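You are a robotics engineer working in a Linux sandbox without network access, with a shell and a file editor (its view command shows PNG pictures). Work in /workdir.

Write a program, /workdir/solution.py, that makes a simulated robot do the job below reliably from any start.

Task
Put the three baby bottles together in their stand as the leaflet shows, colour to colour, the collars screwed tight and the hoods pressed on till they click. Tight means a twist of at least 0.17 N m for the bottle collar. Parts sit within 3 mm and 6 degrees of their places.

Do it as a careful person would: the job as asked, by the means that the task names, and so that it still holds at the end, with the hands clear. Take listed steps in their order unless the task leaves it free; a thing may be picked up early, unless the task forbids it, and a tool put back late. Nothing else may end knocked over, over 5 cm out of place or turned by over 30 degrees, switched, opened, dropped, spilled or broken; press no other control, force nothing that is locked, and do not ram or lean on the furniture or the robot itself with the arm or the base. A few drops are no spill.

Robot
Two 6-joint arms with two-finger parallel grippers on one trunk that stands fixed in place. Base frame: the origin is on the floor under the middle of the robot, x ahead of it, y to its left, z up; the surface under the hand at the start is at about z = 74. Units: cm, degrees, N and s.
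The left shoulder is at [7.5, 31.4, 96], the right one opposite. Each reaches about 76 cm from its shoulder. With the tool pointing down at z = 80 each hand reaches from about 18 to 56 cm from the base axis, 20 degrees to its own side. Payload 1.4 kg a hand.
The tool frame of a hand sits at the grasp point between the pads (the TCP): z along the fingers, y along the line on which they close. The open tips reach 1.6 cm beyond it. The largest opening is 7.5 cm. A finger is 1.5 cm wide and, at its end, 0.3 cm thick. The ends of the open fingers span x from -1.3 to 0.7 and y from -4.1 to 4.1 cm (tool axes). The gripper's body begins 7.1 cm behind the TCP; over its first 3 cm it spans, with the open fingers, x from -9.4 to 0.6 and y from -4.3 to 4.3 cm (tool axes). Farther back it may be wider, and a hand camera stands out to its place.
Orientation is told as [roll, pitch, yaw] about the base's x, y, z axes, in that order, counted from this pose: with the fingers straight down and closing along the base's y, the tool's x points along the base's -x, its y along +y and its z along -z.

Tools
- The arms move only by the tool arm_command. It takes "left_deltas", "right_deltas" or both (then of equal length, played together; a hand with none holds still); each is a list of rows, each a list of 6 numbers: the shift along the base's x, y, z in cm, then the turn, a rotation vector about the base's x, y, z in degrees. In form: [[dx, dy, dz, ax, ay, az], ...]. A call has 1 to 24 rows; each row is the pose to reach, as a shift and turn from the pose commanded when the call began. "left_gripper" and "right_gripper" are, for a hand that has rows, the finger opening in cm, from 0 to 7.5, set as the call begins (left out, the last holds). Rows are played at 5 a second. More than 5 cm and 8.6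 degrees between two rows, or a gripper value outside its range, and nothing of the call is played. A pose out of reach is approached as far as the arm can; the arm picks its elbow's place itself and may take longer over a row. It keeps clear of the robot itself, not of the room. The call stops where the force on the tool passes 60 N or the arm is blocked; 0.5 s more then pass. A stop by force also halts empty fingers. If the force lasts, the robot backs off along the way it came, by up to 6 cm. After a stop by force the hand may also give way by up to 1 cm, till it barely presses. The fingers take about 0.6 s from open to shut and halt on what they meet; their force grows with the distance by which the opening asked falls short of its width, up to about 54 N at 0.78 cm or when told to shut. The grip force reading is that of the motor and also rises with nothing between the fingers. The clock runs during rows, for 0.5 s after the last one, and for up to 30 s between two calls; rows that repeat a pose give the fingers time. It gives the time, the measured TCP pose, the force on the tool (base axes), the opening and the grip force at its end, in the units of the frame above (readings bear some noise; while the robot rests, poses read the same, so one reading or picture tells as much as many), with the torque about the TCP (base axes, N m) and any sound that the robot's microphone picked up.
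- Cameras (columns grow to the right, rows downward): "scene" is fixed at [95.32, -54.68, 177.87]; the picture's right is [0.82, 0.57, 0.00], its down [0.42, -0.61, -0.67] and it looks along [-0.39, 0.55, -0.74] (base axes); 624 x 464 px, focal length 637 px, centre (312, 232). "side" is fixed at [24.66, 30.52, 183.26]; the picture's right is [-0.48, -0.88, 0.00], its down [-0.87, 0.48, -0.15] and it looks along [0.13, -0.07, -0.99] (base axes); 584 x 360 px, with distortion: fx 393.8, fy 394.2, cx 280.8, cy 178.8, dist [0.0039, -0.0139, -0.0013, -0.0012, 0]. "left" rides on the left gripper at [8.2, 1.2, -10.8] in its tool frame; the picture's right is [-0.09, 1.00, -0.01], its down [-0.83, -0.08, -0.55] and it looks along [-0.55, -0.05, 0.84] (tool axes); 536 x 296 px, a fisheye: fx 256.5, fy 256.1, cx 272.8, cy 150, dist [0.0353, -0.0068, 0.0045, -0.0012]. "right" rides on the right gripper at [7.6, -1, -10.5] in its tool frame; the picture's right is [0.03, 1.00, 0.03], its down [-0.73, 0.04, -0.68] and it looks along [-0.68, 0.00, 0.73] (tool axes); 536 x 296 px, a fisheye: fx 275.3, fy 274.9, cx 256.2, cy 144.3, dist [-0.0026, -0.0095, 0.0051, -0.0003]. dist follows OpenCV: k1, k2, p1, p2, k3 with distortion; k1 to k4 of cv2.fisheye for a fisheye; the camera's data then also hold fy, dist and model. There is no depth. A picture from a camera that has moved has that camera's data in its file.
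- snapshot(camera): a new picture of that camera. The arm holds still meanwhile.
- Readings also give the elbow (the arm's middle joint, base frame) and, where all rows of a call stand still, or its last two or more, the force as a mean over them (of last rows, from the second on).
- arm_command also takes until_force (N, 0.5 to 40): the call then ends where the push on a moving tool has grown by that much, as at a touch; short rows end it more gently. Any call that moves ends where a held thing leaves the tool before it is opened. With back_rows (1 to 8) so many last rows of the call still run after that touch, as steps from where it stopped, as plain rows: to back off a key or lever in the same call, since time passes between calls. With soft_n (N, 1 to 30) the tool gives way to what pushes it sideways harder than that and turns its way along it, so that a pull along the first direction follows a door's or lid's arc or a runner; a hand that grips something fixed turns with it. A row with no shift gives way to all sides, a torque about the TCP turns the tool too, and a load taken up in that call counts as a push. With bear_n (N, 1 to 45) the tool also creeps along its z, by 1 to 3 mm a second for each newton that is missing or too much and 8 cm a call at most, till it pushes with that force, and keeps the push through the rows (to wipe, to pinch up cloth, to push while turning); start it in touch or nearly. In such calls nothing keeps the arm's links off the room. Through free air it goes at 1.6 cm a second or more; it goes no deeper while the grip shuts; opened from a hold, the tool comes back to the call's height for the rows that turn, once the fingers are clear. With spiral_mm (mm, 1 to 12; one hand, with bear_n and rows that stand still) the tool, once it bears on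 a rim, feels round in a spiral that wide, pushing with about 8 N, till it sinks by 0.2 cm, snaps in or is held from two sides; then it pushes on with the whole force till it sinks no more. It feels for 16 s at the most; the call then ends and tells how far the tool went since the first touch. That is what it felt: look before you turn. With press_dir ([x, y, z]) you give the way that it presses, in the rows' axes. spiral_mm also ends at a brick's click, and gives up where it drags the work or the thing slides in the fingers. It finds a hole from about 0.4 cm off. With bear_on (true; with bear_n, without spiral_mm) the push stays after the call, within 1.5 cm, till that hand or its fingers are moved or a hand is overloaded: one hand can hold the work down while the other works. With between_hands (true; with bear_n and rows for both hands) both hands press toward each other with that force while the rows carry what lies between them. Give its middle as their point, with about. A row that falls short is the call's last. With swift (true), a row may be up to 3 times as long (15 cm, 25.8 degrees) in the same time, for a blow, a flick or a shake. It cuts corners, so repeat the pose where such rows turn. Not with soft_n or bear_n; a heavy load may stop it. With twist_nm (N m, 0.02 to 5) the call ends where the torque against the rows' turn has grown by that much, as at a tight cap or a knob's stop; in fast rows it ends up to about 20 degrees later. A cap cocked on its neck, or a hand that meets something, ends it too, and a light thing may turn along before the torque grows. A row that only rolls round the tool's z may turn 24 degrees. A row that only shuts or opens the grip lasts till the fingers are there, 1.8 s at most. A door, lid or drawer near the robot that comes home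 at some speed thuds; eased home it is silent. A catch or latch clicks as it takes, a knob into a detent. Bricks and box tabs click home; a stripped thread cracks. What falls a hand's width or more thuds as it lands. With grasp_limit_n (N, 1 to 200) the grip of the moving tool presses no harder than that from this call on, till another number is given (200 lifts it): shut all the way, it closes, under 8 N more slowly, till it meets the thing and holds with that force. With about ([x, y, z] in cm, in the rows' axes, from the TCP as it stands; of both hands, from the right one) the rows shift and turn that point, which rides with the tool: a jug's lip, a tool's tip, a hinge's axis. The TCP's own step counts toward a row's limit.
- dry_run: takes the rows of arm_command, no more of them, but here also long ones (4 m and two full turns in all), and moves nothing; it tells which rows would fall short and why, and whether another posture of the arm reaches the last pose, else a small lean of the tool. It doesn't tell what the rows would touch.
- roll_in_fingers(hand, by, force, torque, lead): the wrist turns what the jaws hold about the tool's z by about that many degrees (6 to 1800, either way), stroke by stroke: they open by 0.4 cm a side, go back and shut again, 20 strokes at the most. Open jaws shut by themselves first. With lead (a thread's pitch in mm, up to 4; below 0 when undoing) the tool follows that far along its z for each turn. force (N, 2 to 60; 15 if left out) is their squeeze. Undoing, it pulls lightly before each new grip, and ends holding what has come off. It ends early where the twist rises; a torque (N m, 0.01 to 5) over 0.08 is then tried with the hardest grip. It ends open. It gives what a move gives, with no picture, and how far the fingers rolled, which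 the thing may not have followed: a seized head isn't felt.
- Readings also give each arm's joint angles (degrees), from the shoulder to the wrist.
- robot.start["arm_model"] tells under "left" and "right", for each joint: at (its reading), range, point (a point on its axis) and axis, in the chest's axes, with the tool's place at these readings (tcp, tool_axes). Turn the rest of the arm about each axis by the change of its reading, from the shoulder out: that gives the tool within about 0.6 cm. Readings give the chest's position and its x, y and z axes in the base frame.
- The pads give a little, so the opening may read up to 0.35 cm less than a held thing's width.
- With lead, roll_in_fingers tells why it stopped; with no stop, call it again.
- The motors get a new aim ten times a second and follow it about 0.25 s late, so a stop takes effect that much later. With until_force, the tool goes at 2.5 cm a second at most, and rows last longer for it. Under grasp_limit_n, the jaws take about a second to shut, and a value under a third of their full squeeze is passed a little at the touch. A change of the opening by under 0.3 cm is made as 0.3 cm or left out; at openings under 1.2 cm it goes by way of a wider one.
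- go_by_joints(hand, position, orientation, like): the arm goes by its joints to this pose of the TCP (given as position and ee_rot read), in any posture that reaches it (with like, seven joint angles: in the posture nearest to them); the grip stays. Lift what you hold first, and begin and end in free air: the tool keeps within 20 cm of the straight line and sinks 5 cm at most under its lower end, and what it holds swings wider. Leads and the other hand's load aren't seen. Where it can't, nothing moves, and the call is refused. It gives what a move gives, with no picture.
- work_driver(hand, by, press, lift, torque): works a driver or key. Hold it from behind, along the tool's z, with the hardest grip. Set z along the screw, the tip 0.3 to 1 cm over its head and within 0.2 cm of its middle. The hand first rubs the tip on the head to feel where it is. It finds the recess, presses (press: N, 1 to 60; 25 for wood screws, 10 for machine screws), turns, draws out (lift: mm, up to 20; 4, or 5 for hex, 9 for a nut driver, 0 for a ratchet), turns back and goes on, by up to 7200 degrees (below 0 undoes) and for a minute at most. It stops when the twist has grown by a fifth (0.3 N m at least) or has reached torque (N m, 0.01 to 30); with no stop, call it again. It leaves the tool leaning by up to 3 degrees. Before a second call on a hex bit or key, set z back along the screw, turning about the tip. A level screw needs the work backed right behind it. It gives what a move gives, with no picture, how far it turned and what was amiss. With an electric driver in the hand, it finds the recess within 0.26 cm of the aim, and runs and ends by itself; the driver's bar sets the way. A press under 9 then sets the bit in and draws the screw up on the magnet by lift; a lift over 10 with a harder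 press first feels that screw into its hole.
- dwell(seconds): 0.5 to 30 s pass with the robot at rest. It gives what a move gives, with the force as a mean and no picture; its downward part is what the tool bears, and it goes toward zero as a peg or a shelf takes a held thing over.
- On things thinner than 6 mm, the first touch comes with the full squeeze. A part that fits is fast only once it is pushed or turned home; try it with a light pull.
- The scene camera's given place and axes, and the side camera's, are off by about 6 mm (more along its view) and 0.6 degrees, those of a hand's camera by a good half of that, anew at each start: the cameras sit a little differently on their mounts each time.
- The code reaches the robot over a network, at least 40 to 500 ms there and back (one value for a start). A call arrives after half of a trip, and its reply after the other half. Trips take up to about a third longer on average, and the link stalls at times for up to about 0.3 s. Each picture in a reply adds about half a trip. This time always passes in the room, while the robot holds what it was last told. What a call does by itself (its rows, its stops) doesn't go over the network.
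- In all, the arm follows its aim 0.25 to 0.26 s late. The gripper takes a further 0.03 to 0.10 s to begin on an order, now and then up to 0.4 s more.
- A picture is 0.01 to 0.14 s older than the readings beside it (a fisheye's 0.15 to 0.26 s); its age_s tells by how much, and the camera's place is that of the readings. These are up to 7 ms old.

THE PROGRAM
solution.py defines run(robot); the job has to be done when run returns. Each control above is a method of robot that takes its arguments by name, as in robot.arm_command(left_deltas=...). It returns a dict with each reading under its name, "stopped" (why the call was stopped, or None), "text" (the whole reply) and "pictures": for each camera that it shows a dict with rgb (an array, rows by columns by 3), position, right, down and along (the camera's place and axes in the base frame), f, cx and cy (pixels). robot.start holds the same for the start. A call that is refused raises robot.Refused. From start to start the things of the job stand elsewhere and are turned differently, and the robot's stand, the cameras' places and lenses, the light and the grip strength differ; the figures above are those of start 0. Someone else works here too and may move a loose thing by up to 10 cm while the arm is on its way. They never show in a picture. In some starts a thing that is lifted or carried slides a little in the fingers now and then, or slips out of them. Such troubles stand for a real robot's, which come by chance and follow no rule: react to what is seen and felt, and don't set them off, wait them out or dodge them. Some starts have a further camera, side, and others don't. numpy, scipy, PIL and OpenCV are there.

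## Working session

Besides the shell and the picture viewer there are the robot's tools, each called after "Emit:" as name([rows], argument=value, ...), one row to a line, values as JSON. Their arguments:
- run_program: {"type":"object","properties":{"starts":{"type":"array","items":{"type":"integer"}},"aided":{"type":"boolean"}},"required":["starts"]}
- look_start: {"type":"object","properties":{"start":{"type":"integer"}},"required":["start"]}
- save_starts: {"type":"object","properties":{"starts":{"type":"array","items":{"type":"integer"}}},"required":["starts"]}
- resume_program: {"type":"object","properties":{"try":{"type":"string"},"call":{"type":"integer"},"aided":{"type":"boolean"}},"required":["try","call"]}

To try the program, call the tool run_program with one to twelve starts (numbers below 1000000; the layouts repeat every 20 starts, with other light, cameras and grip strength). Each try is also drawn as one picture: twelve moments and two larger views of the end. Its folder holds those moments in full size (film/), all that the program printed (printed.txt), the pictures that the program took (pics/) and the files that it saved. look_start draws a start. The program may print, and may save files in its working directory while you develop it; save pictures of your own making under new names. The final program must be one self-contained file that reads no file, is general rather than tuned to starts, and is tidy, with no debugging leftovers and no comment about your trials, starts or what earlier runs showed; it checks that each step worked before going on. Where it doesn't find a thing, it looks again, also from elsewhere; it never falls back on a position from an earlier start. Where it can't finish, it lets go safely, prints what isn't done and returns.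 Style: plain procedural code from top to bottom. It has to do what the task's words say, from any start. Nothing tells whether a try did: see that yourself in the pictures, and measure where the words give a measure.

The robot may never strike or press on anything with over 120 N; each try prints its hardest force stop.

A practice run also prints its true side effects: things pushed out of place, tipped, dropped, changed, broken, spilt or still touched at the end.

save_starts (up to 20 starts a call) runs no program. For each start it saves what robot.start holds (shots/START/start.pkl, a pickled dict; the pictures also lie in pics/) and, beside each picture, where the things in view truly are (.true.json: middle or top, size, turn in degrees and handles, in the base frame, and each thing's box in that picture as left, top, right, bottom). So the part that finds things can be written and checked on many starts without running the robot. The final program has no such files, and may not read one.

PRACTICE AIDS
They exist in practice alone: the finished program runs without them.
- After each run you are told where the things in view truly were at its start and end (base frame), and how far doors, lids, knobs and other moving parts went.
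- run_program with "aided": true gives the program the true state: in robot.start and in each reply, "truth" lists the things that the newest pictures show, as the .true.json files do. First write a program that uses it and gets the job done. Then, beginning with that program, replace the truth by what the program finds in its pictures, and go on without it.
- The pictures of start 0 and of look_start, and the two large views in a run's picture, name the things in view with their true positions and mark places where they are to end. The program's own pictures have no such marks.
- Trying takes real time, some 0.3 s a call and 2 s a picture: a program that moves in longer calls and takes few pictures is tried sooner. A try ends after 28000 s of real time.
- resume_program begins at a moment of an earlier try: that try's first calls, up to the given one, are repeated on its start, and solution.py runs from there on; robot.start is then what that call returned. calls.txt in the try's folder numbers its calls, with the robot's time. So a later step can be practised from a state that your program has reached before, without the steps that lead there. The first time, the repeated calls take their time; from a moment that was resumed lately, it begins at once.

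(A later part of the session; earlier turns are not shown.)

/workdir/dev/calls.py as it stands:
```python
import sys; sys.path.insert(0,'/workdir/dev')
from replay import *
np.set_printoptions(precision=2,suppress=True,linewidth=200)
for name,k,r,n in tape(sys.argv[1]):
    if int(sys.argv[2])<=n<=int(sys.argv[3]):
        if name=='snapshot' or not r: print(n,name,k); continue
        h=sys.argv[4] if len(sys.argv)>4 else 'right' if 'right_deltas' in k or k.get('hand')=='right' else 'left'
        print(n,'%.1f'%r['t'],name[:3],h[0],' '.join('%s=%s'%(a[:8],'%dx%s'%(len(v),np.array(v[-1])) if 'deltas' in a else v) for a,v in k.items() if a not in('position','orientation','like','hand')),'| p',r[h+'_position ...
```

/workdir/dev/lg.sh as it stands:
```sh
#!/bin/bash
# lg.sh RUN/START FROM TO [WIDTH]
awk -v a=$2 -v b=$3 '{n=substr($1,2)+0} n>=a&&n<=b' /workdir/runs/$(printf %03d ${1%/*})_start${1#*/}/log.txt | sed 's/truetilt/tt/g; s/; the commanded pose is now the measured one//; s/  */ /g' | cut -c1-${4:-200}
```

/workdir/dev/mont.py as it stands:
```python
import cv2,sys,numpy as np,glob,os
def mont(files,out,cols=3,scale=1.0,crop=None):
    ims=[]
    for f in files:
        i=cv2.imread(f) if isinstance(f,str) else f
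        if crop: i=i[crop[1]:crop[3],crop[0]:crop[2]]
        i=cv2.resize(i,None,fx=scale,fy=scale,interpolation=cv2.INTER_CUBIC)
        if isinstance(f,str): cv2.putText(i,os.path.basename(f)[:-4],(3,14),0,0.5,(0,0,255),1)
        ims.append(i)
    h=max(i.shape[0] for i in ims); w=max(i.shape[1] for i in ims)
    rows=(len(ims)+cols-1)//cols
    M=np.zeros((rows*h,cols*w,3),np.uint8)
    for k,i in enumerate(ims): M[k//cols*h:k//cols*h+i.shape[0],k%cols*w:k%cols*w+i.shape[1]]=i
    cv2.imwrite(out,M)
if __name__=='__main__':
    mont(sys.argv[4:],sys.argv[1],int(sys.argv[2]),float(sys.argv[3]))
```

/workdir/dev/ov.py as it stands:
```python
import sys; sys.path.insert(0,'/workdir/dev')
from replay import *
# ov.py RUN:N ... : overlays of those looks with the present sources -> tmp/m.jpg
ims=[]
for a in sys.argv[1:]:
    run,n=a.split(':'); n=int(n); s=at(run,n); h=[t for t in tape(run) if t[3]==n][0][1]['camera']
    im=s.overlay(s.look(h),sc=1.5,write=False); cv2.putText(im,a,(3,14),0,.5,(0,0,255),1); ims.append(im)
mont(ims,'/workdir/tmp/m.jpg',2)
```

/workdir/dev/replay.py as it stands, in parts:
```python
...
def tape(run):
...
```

View /workdir/tmp/m.jpg

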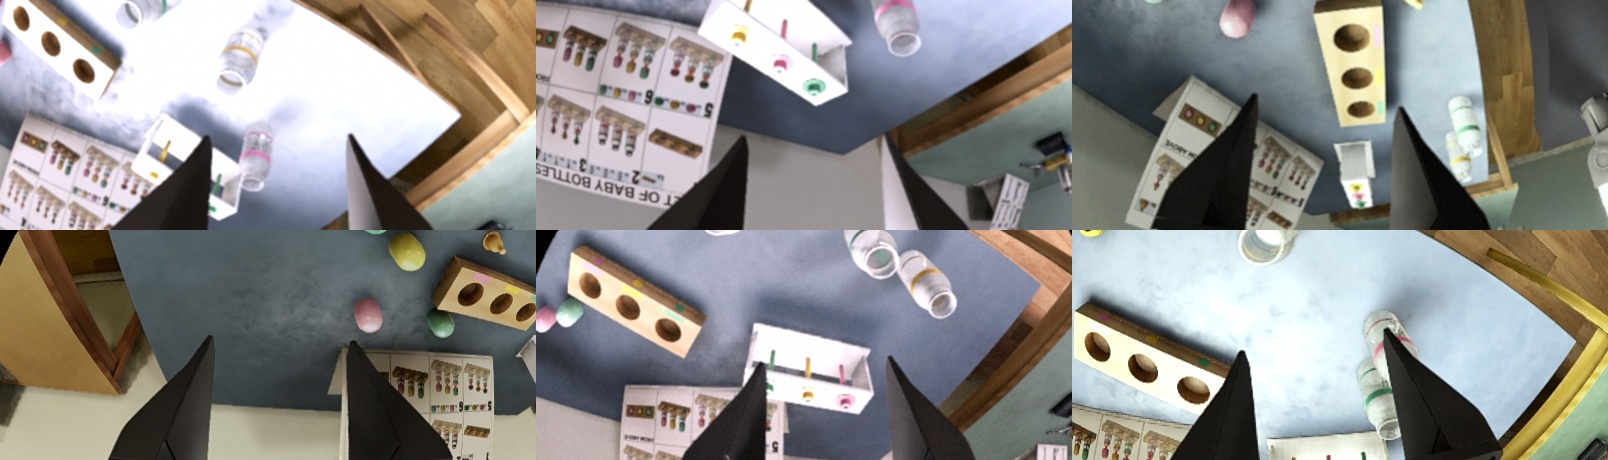

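```bash
cd /workdir && cat > dev/rel.py <<'EOF'
import sys; sys.path.insert(0,'/workdir/dev')
from replay import *
# rel.py RUN FROM TO X Y NAME...: true centre (mm from X,Y; z over table) and tilt of the named things near X Y, when changed
T=tape(sys.argv[1]); z0=[t for t in T[0][2]['truth'] if t['name']=='bottle stand'][0]['foot_top_z'][0]; at=np.array(sys.argv[4:6],float); last={}
for name,k,r,n in T:
    if r and r.get('truth') and int(sys.argv[2])<=n<=int(sys.argv[3]):
        o=[]
        for nm in sys.argv[6:]:
            L=sorted([t for t in r['truth'] if t['name'].endswith(nm) and np.linalg.norm(t['centre'][:2]-at)<4],key=lambda t:np.linalg.norm(t['centre'][:2]-at))
            if L:
                t=L[0]; v='%s(%.0f,%.0f,%.1f/%d)'%(nm[:2],*(10*(t['centre'][:2]-at)),t['centre'][2]-z0,t['tilt'])
                if v!=last.get(nm): o.append(v); last[nm]=v
        if 'left_gripper' in k: o.append('w%.2f'%r['left_gripper_width'])
        if o: print(n,*o,end='; ')
print()
EOF
python3 dev/rel.py 28/26 555 600 47.6 21.4 collar teat; bash dev/lg.sh 28/26 553 600 300 | grep -- "-> ycol" | sed 's/left tcp.*||//'; echo;  python3 dev/rel.py 28/26 105 150 42.3 14.6 bottle; python3 dev/calls.py 28/26 122 122 | cut -c1-200; echo; python3 dev/rel.py 28/12 282 301 42.0 14.1 teat tube;  bash dev/lg.sh 28/12 283 300 300 | grep -- "-> ttea\|!!" | sed 's/left tcp.*||//'; python3 dev/ov.py 28/26:558 28/12:283
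```

```text
555 co(1,-1,14.8/1) te(2,-1,15.1/0); 557 co(2,-1,14.8/1); 559 co(5,-2,14.8/1); 560 co(5,-2,14.5/1) te(1,-1,15.0/0); 561 co(5,-2,14.4/1); 562 te(2,-1,15.0/0); 563 te(1,-1,15.0/0); 564 te(2,-1,15.0/0); 565 te(1,-1,15.0/0); 566 te(2,-1,15.0/0); 573 co(5,-2,14.3/1) te(1,-1,14.9/0); 574 co(0,-4,14.4/0) te(-1,-1,15.0/0); 575 co(0,-4,14.4/1); 577 co(3,-1,18.7/1) te(-1,-1,15.1/0); 578 co(3,-1,18.8/1); 579 co(1,-1,14.6/0); 581 co(3,-1,14.6/1); 584 co(6,-2,14.6/1) te(1,-2,15.1/1); 586 co(5,-1,14.6/1) te(0,-2,15.1/0); 588 co(5,-1,14.4/1) te(0,-2,15.0/0); 589 co(4,-1,14.4/1); 590 co(4,-1,14.4/0); 595 co(4,-1,14.3/0) te(0,-2,14.9/0); 596 co(0,-3,14.3/1) te(-1,0,14.9/1); 597 co(0,-3,14.4/1) te(-1,0,15.0/1); 598 te(-1,-2,15.0/0); 599 co(4,-1,18.5/1) te(-1,-2,15.1/0); 
[573 793] -> ycol at [48.18 21. 13.39] tilt 0.7 err [ 0.06 -0.2 0.14] tt 1 inhand [0.47 0. 1.87] 10.1 seat [48.01 21.06 11.62]  ybot[ 0.33 -0.27 0.05] yven[ 0.3 -0.22 0.1 ] ttea[ 0.32 -0.25 0.21]
[595 818] -> ycol at [48.13 21.06 13.4 ] tilt 0.6 err [ 0.12 -0.24 0.15] tt 0 inhand [0.47 0. 1.87] 10.3 seat [47.95 21.11 11.62]  ybot[ 0.28 -0.23 0.05] yven[ 0.34 -0.17 0.1 ] ttea[ 0.35 -0.1 0.21]

109 w4.91; 113 bo(-1,1,11.2/0); 115 bo(0,1,11.0/0); 116 bo(0,2,10.0/1); 118 bo(3,0,10.0/2); 120 bo(2,1,9.6/1); 121 bo(2,1,9.2/1); 122 bo(0,1,8.2/0); 125 bo(-1,1,10.5/1); 127 bo(1,1,11.2/0); 128 bo(3,1,10.4/1); 129 bo(3,1,10.3/1); 130 bo(4,0,10.2/1); 131 bo(3,-1,10.1/1); 133 bo(1,0,9.8/1); 134 bo(-1,1,9.2/0); 135 bo(0,1,8.3/0); 138 bo(-1,1,10.6/1); 140 bo(1,0,11.2/0); 141 bo(3,-1,10.4/1); 143 bo(2,-1,9.9/1); 146 bo(3,-1,9.9/1); 147 bo(2,-1,9.7/1); 148 bo(3,-1,9.7/1); 149 bo(3,0,9.7/1); 
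122 188.1 arm l left_del=4x[-0.22  0.02 -2.16 -0.2   0.3  -0.28] | p [42.32, 15.3, 83.98] F [1.3, -1.0, 7.1] M [0.15, 0.21, 0.04] w 4.91 g 21.1  

282 te(2,0,17.8/1) tu(1,-1,9.4/0); 284 te(3,-1,17.8/4); 285 te(3,-3,16.6/5); 287 te(5,-4,16.5/5); 290 te(6,-4,16.4/5); 295 te(4,-4,16.4/5) tu(0,-1,9.4/1); 296 tu(0,-1,9.4/0) w2.30; 299 w4.49; 
[296 341] !! arm_command ['heard: thud']
[298 344] -> ttea at [40.75 13.62 13.74] tilt 0.3 err [-6.94 -6.98 0.54] tt 0 inhand [0.69 0.02 1.68] 25.7 seat [40.88 13.63 13.17]  pbot[-1.27 -0.3 0.04] pven[-1.13 -0.32 -0.04]
```

View /workdir/tmp/m.jpg

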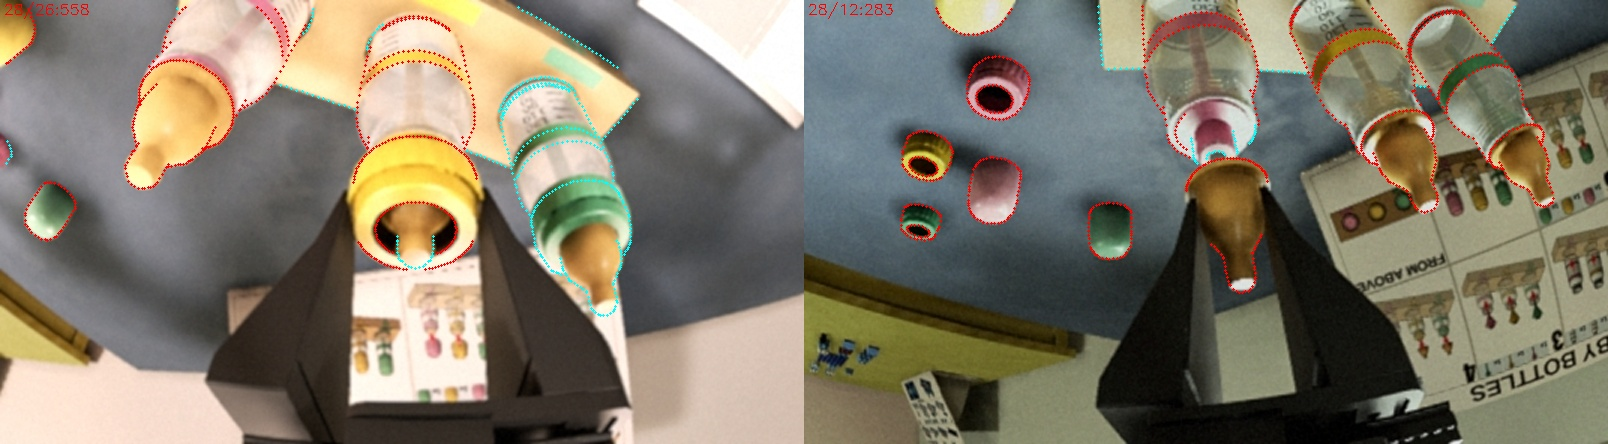

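```bash
cd /workdir && cat > dev/slides.py <<'EOF'
import sys,re; sys.path.insert(0,'/workdir/dev')
from replay import *
from scipy.spatial.transform import Rotation as Ro
np.set_printoptions(precision=1,suppress=True,linewidth=200)
# true changes of a held thing's centre in the tool frame over single calls in free air
for r_ in sys.argv[1:]:
  for d in sorted(glob.glob(W+'runs/%03d_*'%int(r_))):
    T=[t for t in tape(os.path.basename(d)) if t[2] and 'left_position' in t[2] and t[2].get('truth')]; out=[]
    for h in ('left','right'):
        last=None
        for name,k,r,n in T:
            p=np.array(r[h+'_position']); R=Ro.from_euler('xyz',r[h+'_ee_rot'],degrees=True).as_matrix()@np.diag([-1,1,-1])
            L=[t for t in r['truth'] if 'centre' in t and t['name']!='bottle stand' and np.linalg.norm(t['centre']-p)<7]
            if r[h+'_grip_force']<2 or not L or h+'_gripper' in k: last=None; continue
            t=min(L,key=lambda t:np.linalg.norm(t['centre']-p)); c=(t['centre']-p)@R
            if last and last[0]==t['name'] and (np.linalg.norm(c-last[1])>.26 or abs(t['tilt']-last[2])>3) and np.linalg.norm(p-last[3])>2: out.append('%d %s %s t%d>%d mv%.0f'%(n,t['name'][-4:],c-last[1],last[2],t['tilt'],np.linalg.norm(p-last[3])))
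            last=(t['name'],c,t['tilt'],p)
    if out: print(d[-11:],'; '.join(out[:7]))
EOF
python3 dev/slides.py 26 27 28 | cut -c1-420; bash dev/lg.sh 28/15 700 712 400 | grep "look.*| " | sed "s/look .* \(ghoo:X*[0-9]*\).*| /\1 /" | cut -c1-130
```

```text
/026_start0 46 ttle [-0.1 -0.2 -0.2] t0>0 mv12; 79 ttle [-0.4 -0.  -0.3] t0>0 mv29; 113 ttle [-0.6 -0.1 -0.4] t1>0 mv47; 151 tube [-0.3 -0.  -0.1] t0>1 mv30; 179 tube [-0.4  0.1 -0.2] t0>1 mv45; 387 llar [ 0.2 -0.2 -0.1] t0>0 mv20; 428 llar [ 0.2 -0.  -0.3] t1>0 mv37
/026_start1 49 ttle [-0.4  1.3 -0.3] t1>1 mv41; 78 ttle [-0.1  0.5 -0. ] t0>2 mv31; 99 ttle [ 0.2  1.  -0. ] t1>2 mv43; 122 tube [-0.   0.6  0.1] t1>2 mv22; 148 tube [-0.1  1.1 -0. ] t0>2 mv43; 184 tube [0.1 1.2 0. ] t1>2 mv45; 312 llar [-0.7 -1.1 -0.3] t1>1 mv41
/026_start2 46 ttle [ 0.2  0.2 -0.2] t1>0 mv25; 96 ttle [0.3 0.4 0. ] t1>1 mv24
027_start10 46 ttle [-0.5  0.4 -0.2] t0>0 mv37; 69 ttle [-0.4  0.6 -0.1] t0>0 mv34; 93 ttle [ 0.1  0.6 -0.1] t0>0 mv28; 118 tube [-0.3  0.3 -0. ] t1>1 mv33; 138 tube [-0.2  0.3 -0.1] t0>1 mv36; 160 tube [-0.1  0.5  0.1] t0>2 mv38
027_start11 48 ttle [-0.4  0.5 -0.5] t1>1 mv41; 88 ttle [-0.   0.4 -0.1] t0>0 mv24; 114 ttle [-0.2  0.4 -0.2] t0>0 mv42; 145 tube [-0.3  0.3 -0.2] t0>1 mv34; 168 tube [-0.1  0.4 -0. ] t0>0 mv29; 209 tube [-0.2  0.4 -0.1] t0>1 mv44; 315 teat [-0.2 -0.4 -0.3] t1>1 mv30
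027_start14 49 ttle [ 0.2 -0.6 -0.1] t0>1 mv34; 81 ttle [ 0.4 -1.2 -0.1] t1>0 mv42; 107 ttle [-0.2  0.2  0.2] t0>1 mv17; 133 tube [ 0.2 -0.8  0.1] t1>3 mv33; 170 tube [ 0.  -0.7  0.1] t0>2 mv25; 195 tube [ 0.  -0.9  0.1] t1>2 mv37; 222 teat [ 0.2  0.9 -0.6] t0>1 mv43
/027_start2 46 ttle [ 0.2 -0.  -0.2] t1>0 mv25; 74 ttle [ 0.3  0.1 -0.2] t1>0 mv25; 166 tube [ 0.1 -0.2 -0.3] t1>1 mv42; 193 tube [ 0.2 -0.2 -0.1] t0>2 mv44; 227 teat [-0.3  0.1 -0.4] t0>1 mv35
/027_start3 47 ttle [-0.  -0.7 -0.3] t1>1 mv31; 71 ttle [-0.3 -0.1 -0.1] t0>1 mv19; 100 ttle [-0.2 -0.9 -0. ] t1>1 mv41; 121 tube [-0.1 -0.6 -0.1] t1>2 mv32; 150 tube [-0.  -0.8 -0. ] t0>1 mv34; 170 tube [-0.1 -0.9  0. ] t1>0 mv35; 215 teat [ 0.4  0.2 -0.2] t0>1 mv24
/027_start4 45 ttle [-0.  -0.4 -0.3] t1>0 mv25; 72 ttle [ 0.  -0.2 -0.1] t0>1 mv18; 106 ttle [-0.2 -0.5 -0.3] t1>1 mv36; 158 tube [-0.1 -0.4 -0. ] t0>3 mv26; 162 tube [-0.1 -0.2 -0.1] t3>1 mv8; 183 tube [-0.3 -0.3 -0.1] t1>2 mv39; 296 llar [ 0.1  0.2 -0.8] t1>1 mv56
/027_start5 47 ttle [-0.4  0.5  0.1] t0>0 mv24; 73 ttle [-0.2  1.  -0.1] t0>0 mv44; 96 ttle [0.2 0.7 0.1] t0>1 mv33; 127 tube [-0.3  0.5  0. ] t0>1 mv34; 155 tube [-0.   0.5  0.1] t0>2 mv36; 184 tube [0.  0.6 0.1] t0>1 mv37; 241 teat [-0.4 -0.6 -0.4] t1>1 mv27
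/027_start6 47 ttle [ 0.6 -0.6 -0.4] t1>1 mv39; 76 ttle [ 0.2 -0.2  0. ] t0>1 mv16; 102 ttle [ 0.7 -0.9 -0.1] t0>0 mv35; 131 tube [ 0.3 -0.3 -0.2] t0>2 mv25; 160 tube [ 0.2 -0.6 -0. ] t1>2 mv20; 191 tube [ 0.2 -0.9 -0.1] t0>2 mv33; 219 teat [ 0.2  0.9 -0.2] t0>0 mv36
/027_start7 46 ttle [-0.2  0.3 -0.1] t1>1 mv21; 71 ttle [-0.4  1.  -0.1] t1>1 mv33; 98 ttle [-0.6  1.6 -0.1] t1>1 mv55; 136 tube [-0.4  1.   0.2] t0>1 mv33; 164 tube [-0.2  1.   0. ] t0>2 mv29; 198 tube [-0.1  1.6  0.1] t0>1 mv44; 240 teat [-0.3 -1.6 -0.1] t0>0 mv35
/027_start9 47 ttle [ 0.   0.9 -0.2] t1>4 mv25; 96 ttle [ 0.2  0.8 -0.2] t1>1 mv39; 130 ttle [ 0.6  1.4 -0.3] t1>3 mv55; 170 tube [ 0.1  0.8 -0.1] t1>1 mv30; 200 tube [ 0.3  0.8 -0.1] t1>1 mv25; 242 tube [ 0.4  1.  -0.2] t1>1 mv39; 266 teat [-0.9 -0.8  0.1] t0>1 mv37
028_start12 50 ttle [-0.5  0.9  0. ] t0>0 mv32; 86 ttle [-0.6  1.7 -0.2] t0>0 mv38; 110 ttle [-0.3  1.6 -0.4] t1>0 mv54; 133 tube [ 0.1  0.6 -0.1] t1>1 mv21; 153 tube [-0.1  1.  -0. ] t0>2 mv36; 190 tube [ 0.1  1.1 -0.1] t0>2 mv38; 215 teat [-0.9 -1.  -0.3] t0>1 mv44
028_start13 51 ttle [-0.1  0.3  0. ] t0>0 mv16; 78 ttle [-0.4  0.8 -0.1] t1>0 mv39; 109 ttle [-0.2  0.7 -0. ] t1>0 mv37; 137 tube [-0.1  0.3  0. ] t0>2 mv19; 173 tube [-0.3  0.7 -0. ] t0>2 mv40; 196 tube [-0.2  0.7  0.2] t0>2 mv42; 222 teat [-0.5 -1.  -0.5] t0>0 mv43
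028_start15 50 ttle [-0.3 -0.3 -0.2] t0>0 mv35; 89 ttle [-0.3 -0.2 -0.1] t0>0 mv26; 116 ttle [-0.4 -0.3  0. ] t1>0 mv41; 184 tube [-0.2 -0.2 -0. ] t0>1 mv34; 206 tube [-0.3  0.1  0.1] t0>2 mv48; 230 teat [ 0.3 -0.2 -0.3] t0>1 mv36; 256 teat [ 0.1 -0.2 -0.5] t1>6 mv39
028_start16 126 ttle [-0.3  0.  -0.2] t1>0 mv34; 177 ttle [-0.4  0.2 -0.5] t1>0 mv47; 247 tube [-0.2  0.  -0.2] t1>2 mv34; 271 tube [-0.3  0.2 -0.1] t1>2 mv49; 300 teat [-0.1 -0.3 -0.1] t1>0 mv34; 321 teat [-0.  -0.3 -0.4] t1>0 mv31; 357 teat [-0.1 -0.  -0.3] t1>1 mv29
028_start18 50 ttle [-0.3  0.4 -0.2] t0>0 mv23; 82 ttle [-0.3  0.7 -0.2] t1>0 mv29; 119 ttle [ 0.2  0.6 -0.1] t0>0 mv29; 153 tube [-0.1  0.3 -0. ] t1>0 mv21; 174 tube [-0.   0.6 -0.1] t0>0 mv30; 199 tube [-0.1  0.5 -0.1] t1>2 mv26; 225 teat [ 0.  -0.7 -0.1] t0>0 mv26
028_start26 52 ttle [ 0.7 -0.8 -0.3] t1>1 mv39; 113 ttle [ 0.4 -1.  -0.1] t0>0 mv35; 173 tube [ 0.3 -0.5 -0.2] t0>3 mv24; 198 tube [ 0.2 -0.4  0. ] t1>1 mv20; 229 tube [ 0.2 -0.8 -0.1] t0>2 mv33; 265 teat [ 0.2  0.7 -0.1] t0>0 mv36; 291 teat [-0.2  0.4 -0.2] t0>1 mv27
028_start28 89 ttle [-0.1  0.6 -0.2] t1>0 mv27; 294 ttle [ 0.3  0.4 -0.1] t0>0 mv27; 319 ttle [ 0.1  0.7 -0.1] t0>0 mv42; 351 tube [-0.1  0.3 -0.1] t0>1 mv32; 382 tube [ 0.1  0.3 -0.2] t1>1 mv31; 416 tube [ 0.   0.6 -0.1] t0>1 mv44; 447 teat [-0.6 -0.7 -0.1] t0>0 mv39
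[704 886] ghoo:91 ghoo at [28.97 -8.17 -0.22] tilt 0.6 err [ 0.76 0.01 -0.3 ] tt 0 inhand [ 0.29 -0.02 3.1 ] 10.5
[706 888] ghoo:87 ghoo at [28.84 -7.98 4.25] tilt 1.2 err [ 0.74 -0.03 -0.23] tt 1 inhand [ 0.29 -0.02 3.11] 10.7
[708 892] ghoo:53 ghoo at [47.25 26.71 17.75] tilt 1.1 err [ 0.7 0.21 -0.23] tt 1 inhand [ 0.29 -0.02 3.11] 11.1
[711 895] ghoo:90 ghoo at [47.38 26.89 13.94] tilt 0.6 err [ 0.45 0.19 -0.04] tt 1 inhand [ 0.39 -0.02 2.83] 10.8
```

```bash
cd /workdir && ls && wc -l src/*.py dev/* && cat src/a_head.py src/b_kin.py
```

```text
dev
pics
runs
shots
solution.py
src
start0
tmp
    125 src/a_head.py
    115 src/b_kin.py
    182 src/c_move.py
    458 src/d_see.py
    172 src/e_find.py
    211 src/f_plan.py
    405 src/g_work.py
    120 src/h_job.py
     14 dev/aimdata.py
     63 dev/base1.py
      8 dev/calls.py
     17 dev/ck.py
     16 dev/det.py
     15 dev/ed.py
     49 dev/fake.py
     71 dev/gt.py
     98 dev/hooks.py
     16 dev/ins.py
      3 dev/lg.sh
      2 dev/mk.sh
     16 dev/mont.py
     16 dev/ms.py
      0 dev/old
      8 dev/ov.py
     15 dev/rel.py
     51 dev/replay.py
     15 dev/run_dev.py
     48 dev/run_truth.py
     18 dev/slides.py
     13 dev/stair.py
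      3 dev/sum.sh
     15 dev/survey_data.py
     11 dev/track.py
     23 dev/unwrap.py
     97 dev/vis0.py
   2509 totalwc: dev/old: Is a directory
```

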